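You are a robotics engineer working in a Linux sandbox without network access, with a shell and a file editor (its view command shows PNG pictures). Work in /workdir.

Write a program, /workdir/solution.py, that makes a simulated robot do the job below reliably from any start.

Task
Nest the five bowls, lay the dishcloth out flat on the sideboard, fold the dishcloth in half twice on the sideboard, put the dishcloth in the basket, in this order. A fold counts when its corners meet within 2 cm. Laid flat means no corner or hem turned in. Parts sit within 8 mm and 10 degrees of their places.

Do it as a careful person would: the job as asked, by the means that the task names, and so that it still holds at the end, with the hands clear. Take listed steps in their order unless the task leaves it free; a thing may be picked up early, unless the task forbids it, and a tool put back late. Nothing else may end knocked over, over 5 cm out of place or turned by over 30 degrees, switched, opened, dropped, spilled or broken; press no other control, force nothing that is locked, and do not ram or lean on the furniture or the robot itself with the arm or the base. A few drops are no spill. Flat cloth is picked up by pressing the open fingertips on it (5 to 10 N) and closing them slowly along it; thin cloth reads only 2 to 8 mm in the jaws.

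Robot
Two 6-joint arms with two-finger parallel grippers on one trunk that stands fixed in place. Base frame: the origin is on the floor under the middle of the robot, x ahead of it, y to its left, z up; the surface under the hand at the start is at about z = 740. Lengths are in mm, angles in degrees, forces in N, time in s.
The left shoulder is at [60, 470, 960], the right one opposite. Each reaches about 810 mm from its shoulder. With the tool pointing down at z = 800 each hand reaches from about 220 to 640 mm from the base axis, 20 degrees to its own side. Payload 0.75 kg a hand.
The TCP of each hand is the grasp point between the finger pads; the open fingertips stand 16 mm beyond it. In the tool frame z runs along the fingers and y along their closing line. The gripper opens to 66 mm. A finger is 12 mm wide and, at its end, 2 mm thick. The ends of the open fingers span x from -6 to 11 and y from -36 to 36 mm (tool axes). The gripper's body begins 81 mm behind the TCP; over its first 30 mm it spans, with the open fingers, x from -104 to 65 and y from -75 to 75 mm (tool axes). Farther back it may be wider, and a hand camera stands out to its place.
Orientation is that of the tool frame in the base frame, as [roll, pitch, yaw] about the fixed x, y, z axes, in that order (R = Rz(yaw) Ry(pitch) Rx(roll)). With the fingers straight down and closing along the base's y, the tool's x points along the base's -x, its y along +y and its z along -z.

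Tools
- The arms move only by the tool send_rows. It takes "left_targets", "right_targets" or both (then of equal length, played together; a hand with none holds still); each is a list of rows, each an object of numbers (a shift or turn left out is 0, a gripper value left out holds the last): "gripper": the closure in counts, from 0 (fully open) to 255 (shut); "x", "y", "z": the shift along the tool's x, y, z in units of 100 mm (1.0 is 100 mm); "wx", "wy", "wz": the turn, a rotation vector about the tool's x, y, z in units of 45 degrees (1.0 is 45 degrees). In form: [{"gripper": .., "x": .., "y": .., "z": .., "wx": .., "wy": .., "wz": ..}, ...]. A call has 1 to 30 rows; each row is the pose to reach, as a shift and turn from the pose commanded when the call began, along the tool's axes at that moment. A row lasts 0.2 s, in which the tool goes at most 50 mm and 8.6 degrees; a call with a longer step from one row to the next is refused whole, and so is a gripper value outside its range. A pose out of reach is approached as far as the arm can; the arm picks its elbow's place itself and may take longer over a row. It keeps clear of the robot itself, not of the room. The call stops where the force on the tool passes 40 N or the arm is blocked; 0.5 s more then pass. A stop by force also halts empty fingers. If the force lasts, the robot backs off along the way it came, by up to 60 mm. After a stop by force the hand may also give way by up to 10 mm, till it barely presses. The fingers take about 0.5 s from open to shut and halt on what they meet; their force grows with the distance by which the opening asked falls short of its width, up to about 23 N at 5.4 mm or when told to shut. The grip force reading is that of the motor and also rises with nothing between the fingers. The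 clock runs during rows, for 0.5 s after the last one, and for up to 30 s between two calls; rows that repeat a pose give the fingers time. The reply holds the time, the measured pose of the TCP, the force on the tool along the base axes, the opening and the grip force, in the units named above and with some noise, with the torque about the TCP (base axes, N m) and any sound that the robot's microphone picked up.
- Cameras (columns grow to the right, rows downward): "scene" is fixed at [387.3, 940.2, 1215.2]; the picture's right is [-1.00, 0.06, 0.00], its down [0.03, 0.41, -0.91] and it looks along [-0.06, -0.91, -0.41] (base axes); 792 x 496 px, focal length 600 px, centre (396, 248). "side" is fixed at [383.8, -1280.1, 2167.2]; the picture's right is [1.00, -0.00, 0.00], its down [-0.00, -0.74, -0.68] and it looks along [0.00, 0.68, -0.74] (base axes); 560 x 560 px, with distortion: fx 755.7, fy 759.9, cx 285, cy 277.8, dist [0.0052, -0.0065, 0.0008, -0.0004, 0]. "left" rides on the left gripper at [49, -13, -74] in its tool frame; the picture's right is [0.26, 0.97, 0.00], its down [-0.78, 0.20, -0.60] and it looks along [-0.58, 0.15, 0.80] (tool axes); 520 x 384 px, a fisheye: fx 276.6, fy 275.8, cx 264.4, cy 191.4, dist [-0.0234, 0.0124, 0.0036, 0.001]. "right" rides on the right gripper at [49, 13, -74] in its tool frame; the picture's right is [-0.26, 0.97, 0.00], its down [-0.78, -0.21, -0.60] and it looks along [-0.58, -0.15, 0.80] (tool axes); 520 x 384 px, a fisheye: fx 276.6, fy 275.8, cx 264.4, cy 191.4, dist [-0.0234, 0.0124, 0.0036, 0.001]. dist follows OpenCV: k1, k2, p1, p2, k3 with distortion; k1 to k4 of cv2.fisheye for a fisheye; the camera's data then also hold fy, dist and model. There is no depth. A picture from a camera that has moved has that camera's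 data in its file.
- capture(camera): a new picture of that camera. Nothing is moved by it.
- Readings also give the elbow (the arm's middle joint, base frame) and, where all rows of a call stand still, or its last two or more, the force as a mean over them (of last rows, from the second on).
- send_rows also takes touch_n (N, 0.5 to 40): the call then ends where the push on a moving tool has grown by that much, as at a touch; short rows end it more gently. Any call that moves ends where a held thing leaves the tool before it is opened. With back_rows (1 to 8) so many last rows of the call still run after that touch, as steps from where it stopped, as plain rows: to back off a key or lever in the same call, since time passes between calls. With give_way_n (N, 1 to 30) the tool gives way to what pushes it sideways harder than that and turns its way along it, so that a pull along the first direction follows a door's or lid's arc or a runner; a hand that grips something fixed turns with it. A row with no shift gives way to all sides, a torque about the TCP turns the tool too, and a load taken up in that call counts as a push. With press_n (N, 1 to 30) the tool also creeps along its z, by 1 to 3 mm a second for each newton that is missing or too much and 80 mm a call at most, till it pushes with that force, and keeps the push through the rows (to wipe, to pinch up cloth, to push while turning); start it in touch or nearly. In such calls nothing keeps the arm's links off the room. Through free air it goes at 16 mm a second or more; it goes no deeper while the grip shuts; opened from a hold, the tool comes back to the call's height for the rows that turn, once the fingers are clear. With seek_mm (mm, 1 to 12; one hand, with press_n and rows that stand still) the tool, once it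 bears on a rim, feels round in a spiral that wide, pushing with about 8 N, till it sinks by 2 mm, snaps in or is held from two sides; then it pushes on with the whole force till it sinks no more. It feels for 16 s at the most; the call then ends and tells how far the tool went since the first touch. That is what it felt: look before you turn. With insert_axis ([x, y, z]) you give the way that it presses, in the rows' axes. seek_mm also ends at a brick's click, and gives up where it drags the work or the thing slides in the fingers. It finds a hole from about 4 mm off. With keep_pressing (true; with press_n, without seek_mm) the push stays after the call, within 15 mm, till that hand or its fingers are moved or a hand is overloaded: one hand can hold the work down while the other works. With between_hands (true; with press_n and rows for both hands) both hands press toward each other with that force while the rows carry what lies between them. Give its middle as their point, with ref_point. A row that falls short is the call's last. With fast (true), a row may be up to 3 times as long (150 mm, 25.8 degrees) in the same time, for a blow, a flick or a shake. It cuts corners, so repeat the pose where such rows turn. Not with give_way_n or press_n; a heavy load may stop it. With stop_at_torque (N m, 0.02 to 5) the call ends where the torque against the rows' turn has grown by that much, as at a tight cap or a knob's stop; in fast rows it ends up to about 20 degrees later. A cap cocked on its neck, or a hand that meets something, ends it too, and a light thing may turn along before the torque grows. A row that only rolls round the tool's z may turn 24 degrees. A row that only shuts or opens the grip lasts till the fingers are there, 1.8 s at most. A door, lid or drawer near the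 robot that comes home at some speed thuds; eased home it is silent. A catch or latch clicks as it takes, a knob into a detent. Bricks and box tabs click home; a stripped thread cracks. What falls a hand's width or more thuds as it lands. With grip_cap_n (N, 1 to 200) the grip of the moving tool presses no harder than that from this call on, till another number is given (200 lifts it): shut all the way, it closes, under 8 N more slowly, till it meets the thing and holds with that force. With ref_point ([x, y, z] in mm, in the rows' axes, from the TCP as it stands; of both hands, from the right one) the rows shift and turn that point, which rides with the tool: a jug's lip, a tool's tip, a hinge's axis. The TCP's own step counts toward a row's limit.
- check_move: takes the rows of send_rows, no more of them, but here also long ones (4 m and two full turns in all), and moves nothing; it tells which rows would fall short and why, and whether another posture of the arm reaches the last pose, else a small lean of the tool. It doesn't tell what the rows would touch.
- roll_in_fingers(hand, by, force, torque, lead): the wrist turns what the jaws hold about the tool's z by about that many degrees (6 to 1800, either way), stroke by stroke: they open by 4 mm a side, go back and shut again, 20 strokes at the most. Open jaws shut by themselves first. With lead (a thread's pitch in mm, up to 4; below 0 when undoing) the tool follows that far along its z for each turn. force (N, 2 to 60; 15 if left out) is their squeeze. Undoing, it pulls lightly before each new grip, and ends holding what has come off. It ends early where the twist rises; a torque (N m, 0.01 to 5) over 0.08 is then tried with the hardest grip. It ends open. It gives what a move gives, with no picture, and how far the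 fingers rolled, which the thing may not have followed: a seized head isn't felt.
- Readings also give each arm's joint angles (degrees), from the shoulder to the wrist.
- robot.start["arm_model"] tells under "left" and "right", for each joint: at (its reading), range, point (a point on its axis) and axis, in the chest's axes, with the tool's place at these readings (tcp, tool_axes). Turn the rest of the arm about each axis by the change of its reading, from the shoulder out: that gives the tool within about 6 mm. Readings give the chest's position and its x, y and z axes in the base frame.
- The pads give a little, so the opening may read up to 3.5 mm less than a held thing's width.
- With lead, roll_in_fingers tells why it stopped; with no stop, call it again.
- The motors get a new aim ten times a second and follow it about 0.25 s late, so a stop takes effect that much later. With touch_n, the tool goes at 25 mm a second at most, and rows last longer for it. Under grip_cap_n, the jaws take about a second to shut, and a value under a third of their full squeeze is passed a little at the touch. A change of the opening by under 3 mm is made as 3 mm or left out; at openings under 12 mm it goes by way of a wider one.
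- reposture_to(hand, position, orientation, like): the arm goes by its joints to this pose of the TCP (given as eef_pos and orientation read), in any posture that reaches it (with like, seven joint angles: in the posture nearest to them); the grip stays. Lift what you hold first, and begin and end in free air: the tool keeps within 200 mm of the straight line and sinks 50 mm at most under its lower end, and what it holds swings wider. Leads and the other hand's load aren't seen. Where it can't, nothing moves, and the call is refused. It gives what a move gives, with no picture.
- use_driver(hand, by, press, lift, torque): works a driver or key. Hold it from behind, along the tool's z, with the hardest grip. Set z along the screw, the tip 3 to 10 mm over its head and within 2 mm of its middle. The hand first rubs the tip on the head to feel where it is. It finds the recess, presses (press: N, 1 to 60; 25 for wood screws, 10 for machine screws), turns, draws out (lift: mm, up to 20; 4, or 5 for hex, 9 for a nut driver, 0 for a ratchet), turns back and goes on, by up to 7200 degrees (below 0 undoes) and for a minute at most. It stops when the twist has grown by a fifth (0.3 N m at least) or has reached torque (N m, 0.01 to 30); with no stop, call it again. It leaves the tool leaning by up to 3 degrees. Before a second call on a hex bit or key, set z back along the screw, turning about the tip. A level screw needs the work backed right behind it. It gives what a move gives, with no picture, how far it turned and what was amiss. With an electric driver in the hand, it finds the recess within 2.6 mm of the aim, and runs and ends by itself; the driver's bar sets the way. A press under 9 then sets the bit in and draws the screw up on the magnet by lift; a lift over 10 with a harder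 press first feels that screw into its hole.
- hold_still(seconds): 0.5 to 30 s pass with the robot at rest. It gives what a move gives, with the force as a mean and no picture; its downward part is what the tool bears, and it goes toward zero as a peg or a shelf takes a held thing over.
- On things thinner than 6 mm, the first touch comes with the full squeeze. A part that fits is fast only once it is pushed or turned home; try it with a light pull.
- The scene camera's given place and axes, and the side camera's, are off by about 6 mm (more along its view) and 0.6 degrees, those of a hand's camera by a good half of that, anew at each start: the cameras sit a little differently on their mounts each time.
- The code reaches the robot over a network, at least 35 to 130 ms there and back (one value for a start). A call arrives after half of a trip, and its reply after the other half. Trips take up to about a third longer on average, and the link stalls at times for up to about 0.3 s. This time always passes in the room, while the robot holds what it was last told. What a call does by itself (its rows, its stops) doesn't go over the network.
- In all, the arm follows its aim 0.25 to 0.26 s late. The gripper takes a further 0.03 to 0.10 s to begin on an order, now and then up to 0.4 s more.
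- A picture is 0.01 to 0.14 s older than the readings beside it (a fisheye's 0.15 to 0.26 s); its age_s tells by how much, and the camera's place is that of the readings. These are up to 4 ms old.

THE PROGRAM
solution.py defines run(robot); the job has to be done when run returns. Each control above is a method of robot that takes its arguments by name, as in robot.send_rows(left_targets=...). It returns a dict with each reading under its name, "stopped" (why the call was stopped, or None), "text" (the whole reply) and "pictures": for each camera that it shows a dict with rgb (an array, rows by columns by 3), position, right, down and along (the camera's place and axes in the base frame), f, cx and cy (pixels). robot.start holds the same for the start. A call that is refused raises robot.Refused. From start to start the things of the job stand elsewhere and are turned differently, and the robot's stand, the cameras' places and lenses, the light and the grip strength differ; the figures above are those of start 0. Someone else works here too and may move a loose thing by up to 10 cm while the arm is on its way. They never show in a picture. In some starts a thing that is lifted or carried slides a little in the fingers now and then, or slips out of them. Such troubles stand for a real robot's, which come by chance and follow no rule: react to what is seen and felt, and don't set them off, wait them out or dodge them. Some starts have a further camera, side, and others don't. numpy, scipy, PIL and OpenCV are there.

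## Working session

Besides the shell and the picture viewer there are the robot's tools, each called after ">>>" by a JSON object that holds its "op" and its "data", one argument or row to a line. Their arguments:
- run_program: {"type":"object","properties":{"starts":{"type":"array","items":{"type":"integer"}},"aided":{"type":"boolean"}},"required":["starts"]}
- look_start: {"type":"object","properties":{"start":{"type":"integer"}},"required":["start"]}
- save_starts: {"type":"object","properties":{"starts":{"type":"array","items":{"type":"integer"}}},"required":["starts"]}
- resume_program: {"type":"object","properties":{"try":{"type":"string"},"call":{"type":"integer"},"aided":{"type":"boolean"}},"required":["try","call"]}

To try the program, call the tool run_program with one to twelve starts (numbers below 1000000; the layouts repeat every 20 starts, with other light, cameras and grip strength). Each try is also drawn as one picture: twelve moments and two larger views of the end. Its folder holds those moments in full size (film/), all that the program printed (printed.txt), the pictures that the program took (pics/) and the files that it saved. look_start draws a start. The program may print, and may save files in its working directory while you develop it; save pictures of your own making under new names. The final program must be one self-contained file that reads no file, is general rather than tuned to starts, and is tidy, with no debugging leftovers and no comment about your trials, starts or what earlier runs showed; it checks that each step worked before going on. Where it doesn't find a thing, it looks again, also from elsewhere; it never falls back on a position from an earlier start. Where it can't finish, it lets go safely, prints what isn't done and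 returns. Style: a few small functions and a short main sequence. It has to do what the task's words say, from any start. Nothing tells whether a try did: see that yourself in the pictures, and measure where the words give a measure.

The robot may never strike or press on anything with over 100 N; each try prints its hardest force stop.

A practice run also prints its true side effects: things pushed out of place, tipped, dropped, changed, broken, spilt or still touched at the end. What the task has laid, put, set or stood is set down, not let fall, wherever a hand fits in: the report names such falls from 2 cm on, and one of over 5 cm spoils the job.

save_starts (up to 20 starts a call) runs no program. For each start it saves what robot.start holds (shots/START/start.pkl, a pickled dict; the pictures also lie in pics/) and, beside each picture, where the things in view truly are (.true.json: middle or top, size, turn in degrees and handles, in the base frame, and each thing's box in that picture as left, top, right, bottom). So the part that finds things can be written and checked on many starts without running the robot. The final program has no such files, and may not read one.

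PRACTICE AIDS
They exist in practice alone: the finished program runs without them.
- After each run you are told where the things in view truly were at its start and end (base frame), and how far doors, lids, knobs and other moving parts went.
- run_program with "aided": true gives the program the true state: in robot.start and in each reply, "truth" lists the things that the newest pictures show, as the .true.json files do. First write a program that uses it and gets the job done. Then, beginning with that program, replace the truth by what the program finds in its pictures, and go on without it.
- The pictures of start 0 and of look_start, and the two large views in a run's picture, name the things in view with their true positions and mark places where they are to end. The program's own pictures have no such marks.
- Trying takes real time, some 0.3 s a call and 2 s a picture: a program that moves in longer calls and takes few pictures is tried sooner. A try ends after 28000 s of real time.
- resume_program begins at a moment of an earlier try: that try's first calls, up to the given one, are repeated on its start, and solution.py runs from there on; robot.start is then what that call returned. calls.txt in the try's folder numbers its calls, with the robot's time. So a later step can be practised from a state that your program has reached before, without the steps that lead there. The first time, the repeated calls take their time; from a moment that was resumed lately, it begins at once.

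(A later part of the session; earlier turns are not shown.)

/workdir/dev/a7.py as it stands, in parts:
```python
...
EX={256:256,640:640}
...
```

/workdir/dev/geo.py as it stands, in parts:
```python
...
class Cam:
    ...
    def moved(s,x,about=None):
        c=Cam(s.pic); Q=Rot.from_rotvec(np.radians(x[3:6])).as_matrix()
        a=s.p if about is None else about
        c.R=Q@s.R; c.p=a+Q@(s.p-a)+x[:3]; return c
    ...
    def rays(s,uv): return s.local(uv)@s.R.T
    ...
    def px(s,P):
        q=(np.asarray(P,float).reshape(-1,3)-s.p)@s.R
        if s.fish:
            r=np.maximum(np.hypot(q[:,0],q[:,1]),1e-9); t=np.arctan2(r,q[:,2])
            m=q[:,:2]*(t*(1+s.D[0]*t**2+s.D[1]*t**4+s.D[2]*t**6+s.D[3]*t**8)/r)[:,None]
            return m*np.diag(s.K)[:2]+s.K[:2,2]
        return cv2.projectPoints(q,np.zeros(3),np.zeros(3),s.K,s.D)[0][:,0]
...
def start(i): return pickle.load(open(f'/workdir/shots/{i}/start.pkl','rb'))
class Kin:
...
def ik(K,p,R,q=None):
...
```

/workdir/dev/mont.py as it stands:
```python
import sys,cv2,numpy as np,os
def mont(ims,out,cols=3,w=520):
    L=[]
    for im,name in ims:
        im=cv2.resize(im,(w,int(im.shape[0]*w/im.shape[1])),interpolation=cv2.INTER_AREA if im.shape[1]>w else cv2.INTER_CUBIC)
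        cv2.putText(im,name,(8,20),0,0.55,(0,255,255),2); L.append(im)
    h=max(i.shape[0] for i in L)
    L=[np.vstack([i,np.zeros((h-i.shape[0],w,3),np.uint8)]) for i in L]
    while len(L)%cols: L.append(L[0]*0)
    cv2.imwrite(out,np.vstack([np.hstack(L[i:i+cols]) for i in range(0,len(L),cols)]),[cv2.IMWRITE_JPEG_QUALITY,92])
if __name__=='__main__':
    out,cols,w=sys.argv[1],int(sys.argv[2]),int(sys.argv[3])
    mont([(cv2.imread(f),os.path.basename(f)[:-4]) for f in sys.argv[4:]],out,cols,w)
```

View /workdir/v/m.jpg

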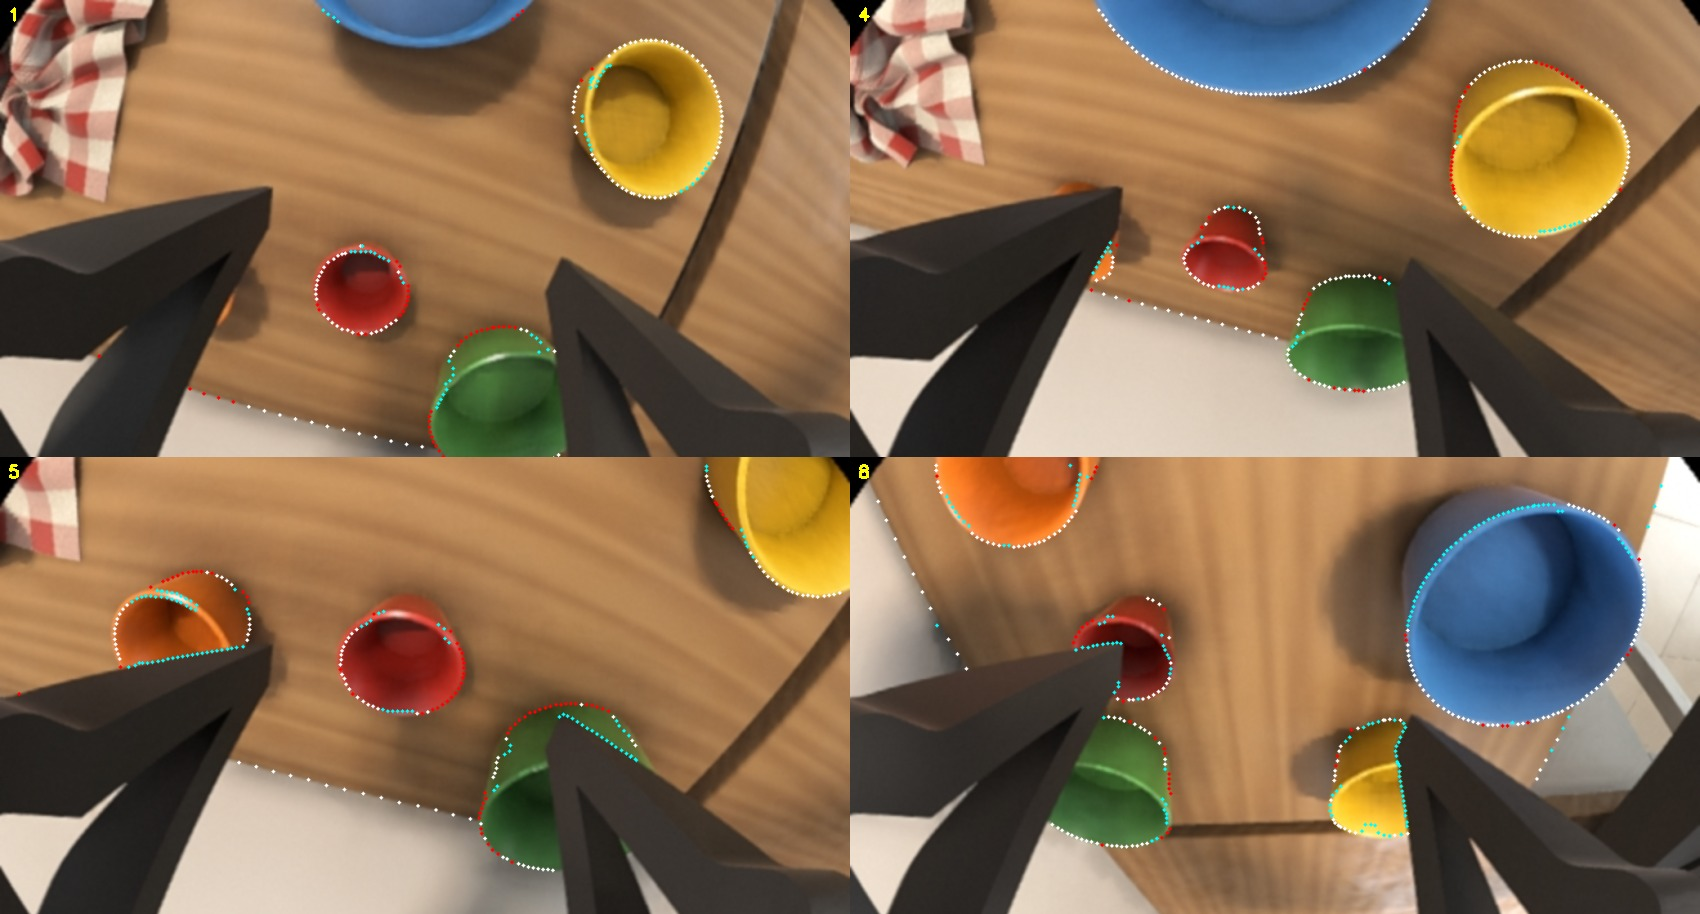

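```bash
cd /workdir/dev; cat > a9.py <<'EOF'
from geo import *
from mont import mont
ims=[]
for st,h in ((9,'left'),(1,'right')):
    log=pickle.load(open(f'/workdir/runs/003_start{st}/log.pkl','rb'))
    I=np.array([r['pictures'][h]['rgb'] for t,r,c in log if h in r['pictures']]).astype(np.float32)
    m=np.percentile(I,75,axis=0); im=(255*(m/255)**.6).astype(np.uint8)[...,::-1]
    s=log[0][1]; c=Cam(s['pictures'][h]); p=np.array(s[h+'_eef_pos']); R=Rot.from_euler('xyz',s[h+'_orientation'],degrees=True).as_matrix()
    im=cv2.resize(im,None,fx=3,fy=3,interpolation=cv2.INTER_CUBIC)
    for P in [(x,y,16) for x in (-6,0,6) for y in (-33,33)]+[(0,0,0),(0,0,16)]:
        u=c.px(p+R@np.array(P))[0]; cv2.circle(im,tuple((u*3+1).round().astype(int)),3,(0,0,255) if P[0]>0 else (0,255,0),-1)
    ims.append((im[200:1000],f'{st}{h}'))
mont(ims,'/workdir/v/m.jpg',1,1400)
EOF
python3 a9.py
```

```text
(no output)
```

View /workdir/v/m.jpg

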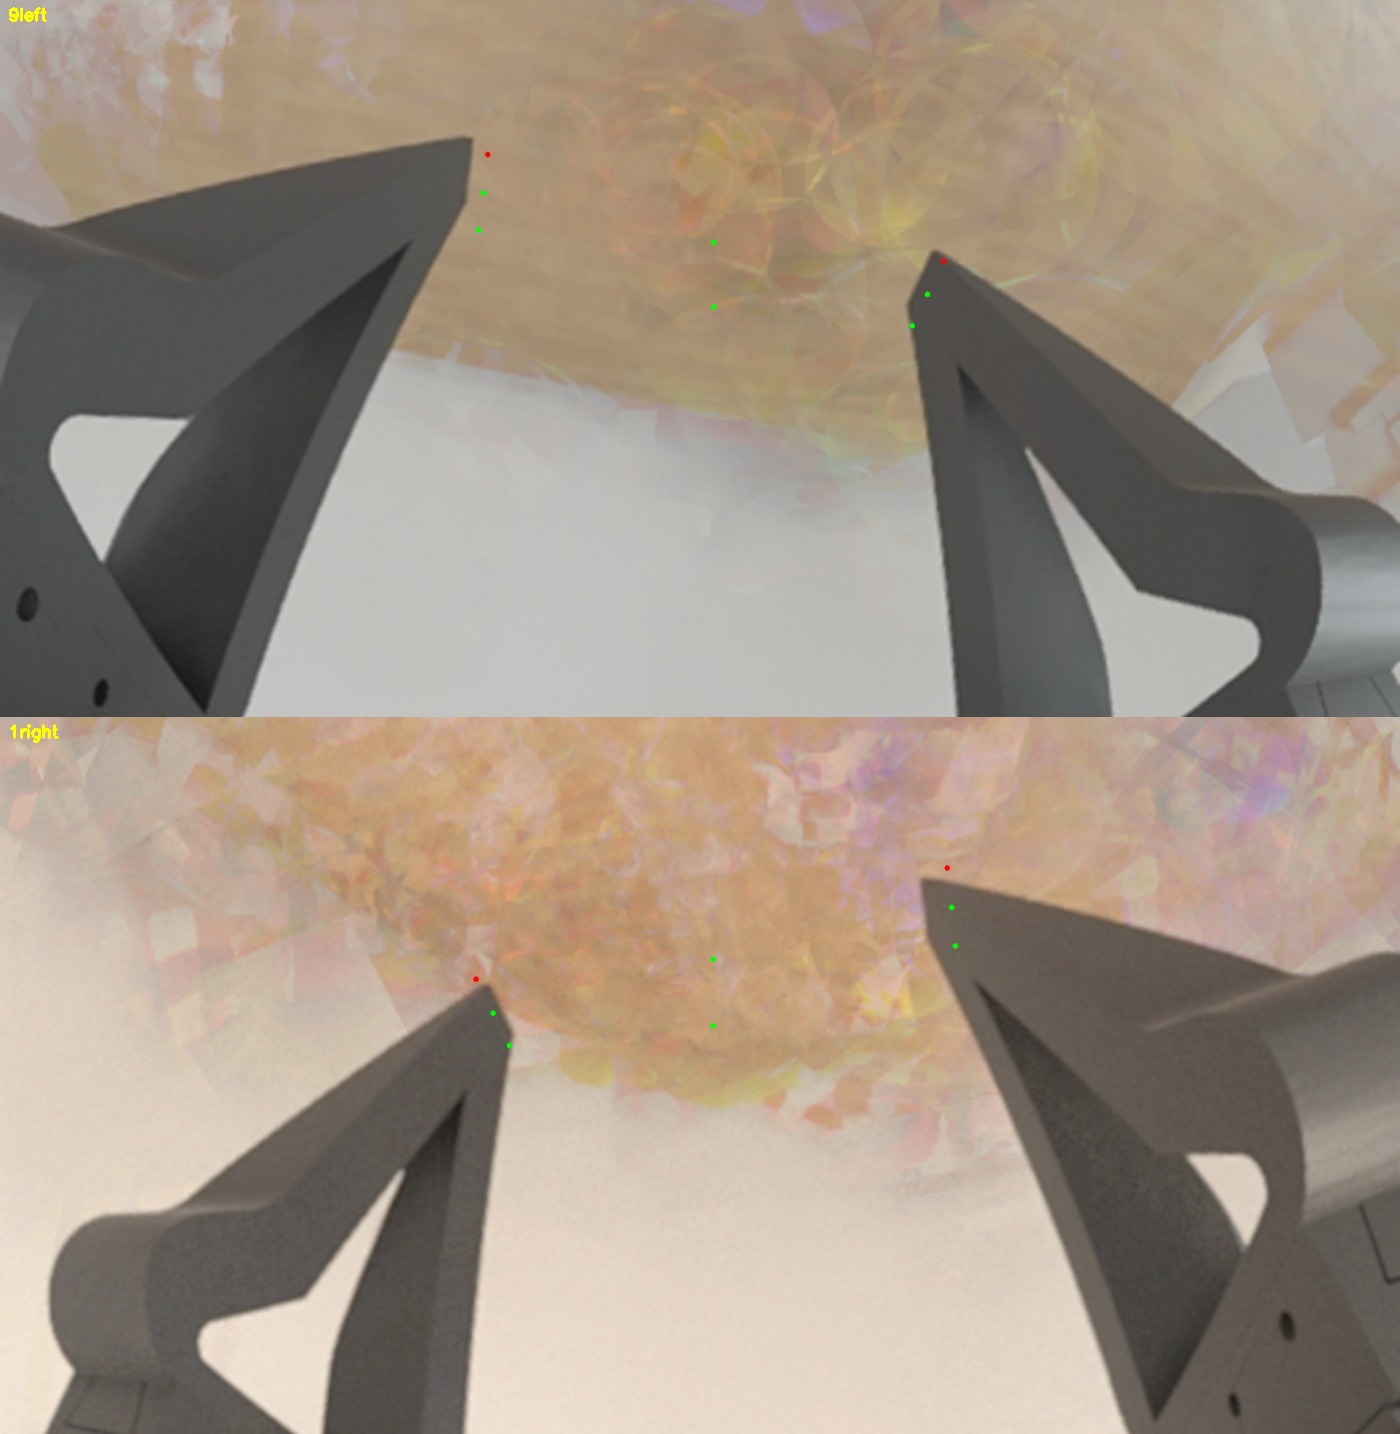

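```bash
cd /workdir/dev; cat >> bw.py <<'EOF'
def tool_cam(pic,p,R):
    c=Cam(pic); c.p=R.T@(c.p-p); c.R=R.T@c.R; return c
def fingertips(gray,tc,A=(6,33,16)):
    out=[]
    for s in (-1,1):
        P=np.array([A[0],s*A[1],A[2]],float); u=tc.px(P)[0]
        d=tc.px(P+[1.2,-s*.6,.6])[0]-u; d/=np.linalg.norm(d)
        o=u.round().astype(int)-40
        w=cv2.resize(gray[o[1]:o[1]+100,o[0]:o[0]+80].astype(np.float32),None,fx=4,fy=4,interpolation=cv2.INTER_CUBIC)
        w=cv2.GaussianBlur(w,(0,0),2)
        th,_=cv2.threshold(np.clip(w,0,255).astype(np.uint8),0,1,cv2.THRESH_OTSU)
        lo=np.median(w[w<=th]); hi=np.percentile(w[w>th],15)
        n,lab,st,_=cv2.connectedComponentsWithStats((w<(lo+hi)/2).astype(np.uint8))
        k=np.argwhere(lab==1+np.argmax(st[1:,4]))[:,::-1]
        sc=k@d; k=k[sc>sc.max()-2].mean(0)
        out.append((k+.5)/4-.5+o)
    return np.array(out)
EOF
cat > a10.py <<'EOF'
from a7 import *
from mont import mont
X,dims,EX_,D=pickle.load(open('cal.pkl','rb')); EX.update(EX_)
ims=[];M={'left':[],'right':[]}
for i in range(20):
    s=start(i)
    for h in M:
        tc=tool_cam(s['pictures'][h],np.array(s[h+'_eef_pos']),Rot.from_euler('xyz',s[h+'_orientation'],degrees=True).as_matrix())
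        t=fingertips(tc.rgb.max(2),tc)
        f=lambda x:(tc.moved(np.r_[x,0,0,0]).px([[6,-33,16],[6,33,16]])-t).ravel()
        r=least_squares(f,np.zeros(3)); M[h].append(np.r_[r.x,np.sqrt(2*r.cost)])
for h in M:
    m=np.array(M[h]); ok=m[:,3]<2.5; print(h,ok.sum(),np.median(m[ok],0).round(1),m[ok].mean(0).round(1),m[ok].std(0).round(1))
for key,(K,V) in D.items():
    g=np.percentile([v[0].rgb.max(2) for v in V],75,axis=0); tc=tool_cam(V[0][0].pic,V[0][3],V[0][4]); t=fingertips(g,tc)
    f=lambda x:(tc.moved(np.r_[x,0,0,0]).px([[6,-33,16],[6,33,16]])-t).ravel()
    r=least_squares(f,np.zeros(3)); print(key,t.round(1).tolist(),r.x.round(1),r.fun.round(1),'single',M[key[1]][key[0]].round(1),'BA',X[key][6:12].round(1))
EOF
python3 a10.py
```

```text
left 12 [-1.7  0.6  1.8  0.6] [-2.5  0.9  1.2  0.7] [3.  1.4 2.6 0.4]
right 9 [-1.9  0.3  0.3  0.3] [-2.5  0.4  0.5  0.4] [1.8 2.2 2.  0.3]
(0, 'left') [[177.0, 112.7], [358.7, 157.7]] [-5.8  0.9  5.3] [-0.1  0.6  0.2 -0.6] single [-5.8  0.5  5.3  1. ] BA [-3.2 -0.8  4.6 -0.2  0.1  0.7]
(1, 'left') [[165.4, 115.0], [343.7, 158.1]] [-3.   4.9  3.2] [-0.1  0.8  0.2 -0.8] single [-15.6   0.4  18.5  27.3] BA [ 0.4  6.5  3.4  0.  -0.7 -0.1]
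(1, 'right') [[180.3, 166.3], [342.5, 126.9]] [ 4.5  2.  -6.3] [-0.1 -0.5  0.1  0.5] single [-7.1  3.5 -0.7 34.2] BA [ 7.7  2.2 -9.7 -0.   0.3  0. ]
(9, 'left') [[174.2, 117.9], [346.8, 159.8]] [-1.6  2.6  0.7] [-0.1  0.6  0.2 -0.6] single [-2.   2.5  1.3  1.3] BA [ 0.4  1.6  0.   0.  -0.1 -0.1]
(9, 'right') [[171.9, 154.1], [348.8, 110.7]] [-5.3 -0.1  1.2] [-0.1 -0.4  0.1  0.4] single [-5.2  0.1  0.8  0.7] BA [-1.6  0.8 -1.5 -0.3  0.2 -0. ]
```

```bash
cd /workdir/dev; cat > a11.py <<'EOF'
from geo import *
np.set_printoptions(linewidth=200,suppress=True)
for st,h in ((1,'left'),(9,'left'),(1,'right'),(9,'right')):
    log=pickle.load(open(f'/workdir/runs/003_start{st}/log.pkl','rb')); K=Kin(start(st)['arm_model'][h])
    rows=[];prev=None
    for tag,r,cmd in log:
        if 't' not in r: continue
        if r['stopped'] and h in r['stopped'] or (tag=='touch' and h=='left'): break
        if tag=='touch' and rows and h=='right' and r['t']>70: break
        q=np.array(r[h+'_joint angles'])[K.k]; p,R=cmd[h]
        if prev is not None and np.linalg.norm(p-prev[0])>5:
            w=Rot.from_matrix(prev[1].T@R).as_rotvec()
            qc,_=ik(K,p,R,q); qb,_=ik(K,p-(p-prev[0])*.1,R@Rot.from_rotvec(-w*.1).as_matrix(),q)
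            rows.append((qc-q,qc-qb))
        prev=(p,R)
    E=np.array([r[0] for r in rows]); S=np.sign([r[1] for r in rows])*(abs(np.array([r[1] for r in rows]))>.15)
    out=[]
    for j in range(6):
        A=np.c_[S[:,j],np.ones(len(S))]; c=np.linalg.lstsq(A,E[:,j],rcond=None)[0]; out.append([*c,np.std(E[:,j]-A@c)])
    print(st,h,len(E)); print(np.array(out).T.round(2))
EOF
python3 a11.py
```

```text
1 left 15
[[ 0.25  1.09  0.41  0.2   0.1   0.25]
 [-0.03 -0.64  0.22 -0.02 -0.14 -0.05]
 [ 0.17  0.32  0.41  0.34  0.23  0.33]]
9 left 15
[[ 0.1   1.13  0.24  0.13  0.19  0.14]
 [ 0.05 -0.67  0.07  0.2  -0.04  0.06]
 [ 0.13  0.2   0.27  0.27  0.24  0.28]]
1 right 15
[[ 0.13  1.19  0.42  0.01  0.24  0.07]
 [ 0.12 -0.41 -0.04 -0.32  0.02  0.28]
 [ 0.18  0.24  0.43  0.33  0.29  0.34]]
9 right 15
[[ 0.08  0.99  0.52  0.16  0.26  0.13]
 [ 0.24 -0.5  -0.58 -0.44 -0.02  0.32]
 [ 0.15  0.29  0.36  0.14  0.27  0.21]]
```

```bash
cd /workdir/dev
cat > a12.py <<'EOF'
from a7 import *
X,dims,EX_,D=pickle.load(open('cal.pkl','rb'))
K,V=D[9,'left']; tc=tool_cam(V[0][0].pic,V[0][3],V[0][4]).moved(np.array([1.1,2.6,-.3,0,0,0]))
f=lambda u:(np.array(u)/2.692+[0,200/3]-.33)
for n,a,b in (('A',(472,138),(934,251)),('B',(466,202),(907,305)),('K',(65,228),(1280,490)),('K2',(215,280),(1180,487)),('hole',(410,240),(958,364))):
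    r=least_squares(lambda P:np.r_[tc.px(P*[1,-1,1])[0]-f(a),tc.px(P)[0]-f(b)],[0,40,0.]); print(n,r.x.round(1),r.fun.round(1))
for u,s in (((245,715),-1),((957,715),1)):
    d=tc.rays(f(u))[0]; print(tc.p+d*(s*33-tc.p[1])/d[1])
# hand outline in scene pictures
from mont import mont
ims=[]
for st,h in ((12,'left'),(3,'left'),(6,'right')):
    s=start(st); c=Cam(s['pictures']['scene']); p=np.array(s[h+'_eef_pos']); R=Rot.from_euler('xyz',s[h+'_orientation'],degrees=True).as_matrix()
    im=cv2.resize((255*(c.rgb[...,::-1]/255)**.6).astype(np.uint8),None,fx=3,fy=3,interpolation=cv2.INTER_CUBIC)
    for x in (-125,-100,-50,0,50,75):
        for z in (16,-50,-81,-111,-150,-200):
            u=c.px(p+R@[x,0,z])[0]; cv2.circle(im,tuple((u*3+1).round().astype(int)),3,(0,0,255),-1)
    u=(c.px(p+R@[-20,0,-80])[0]*3).astype(int); y0=max(0,u[1]-330)
    ims.append((im[y0:y0+620,u[0]-300:u[0]+300],str(st)))
mont(ims,'/workdir/v/m.jpg',3,500)
EOF
python3 a12.py
```

```text
A [ 9.2 32.5 14.2] [-0.1  0.7  0.2 -0.7]
B [-0.5 32.4 14.3] [-0.1  0.6  0.2 -0.6]
K [ 22.6  50.1 -40.4] [-0.4  1.7  0.4 -2.2]
K2 [ 21.5  35.9 -40.8] [-0.5  2.   0.4 -2.5]
hole [ 2.2 34.9 -2.1] [-0.2  0.7  0.2 -0.8]
[ -7.93428805 -33.         -56.64241538]
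[-13.80422892  33.         -43.60596958]
```

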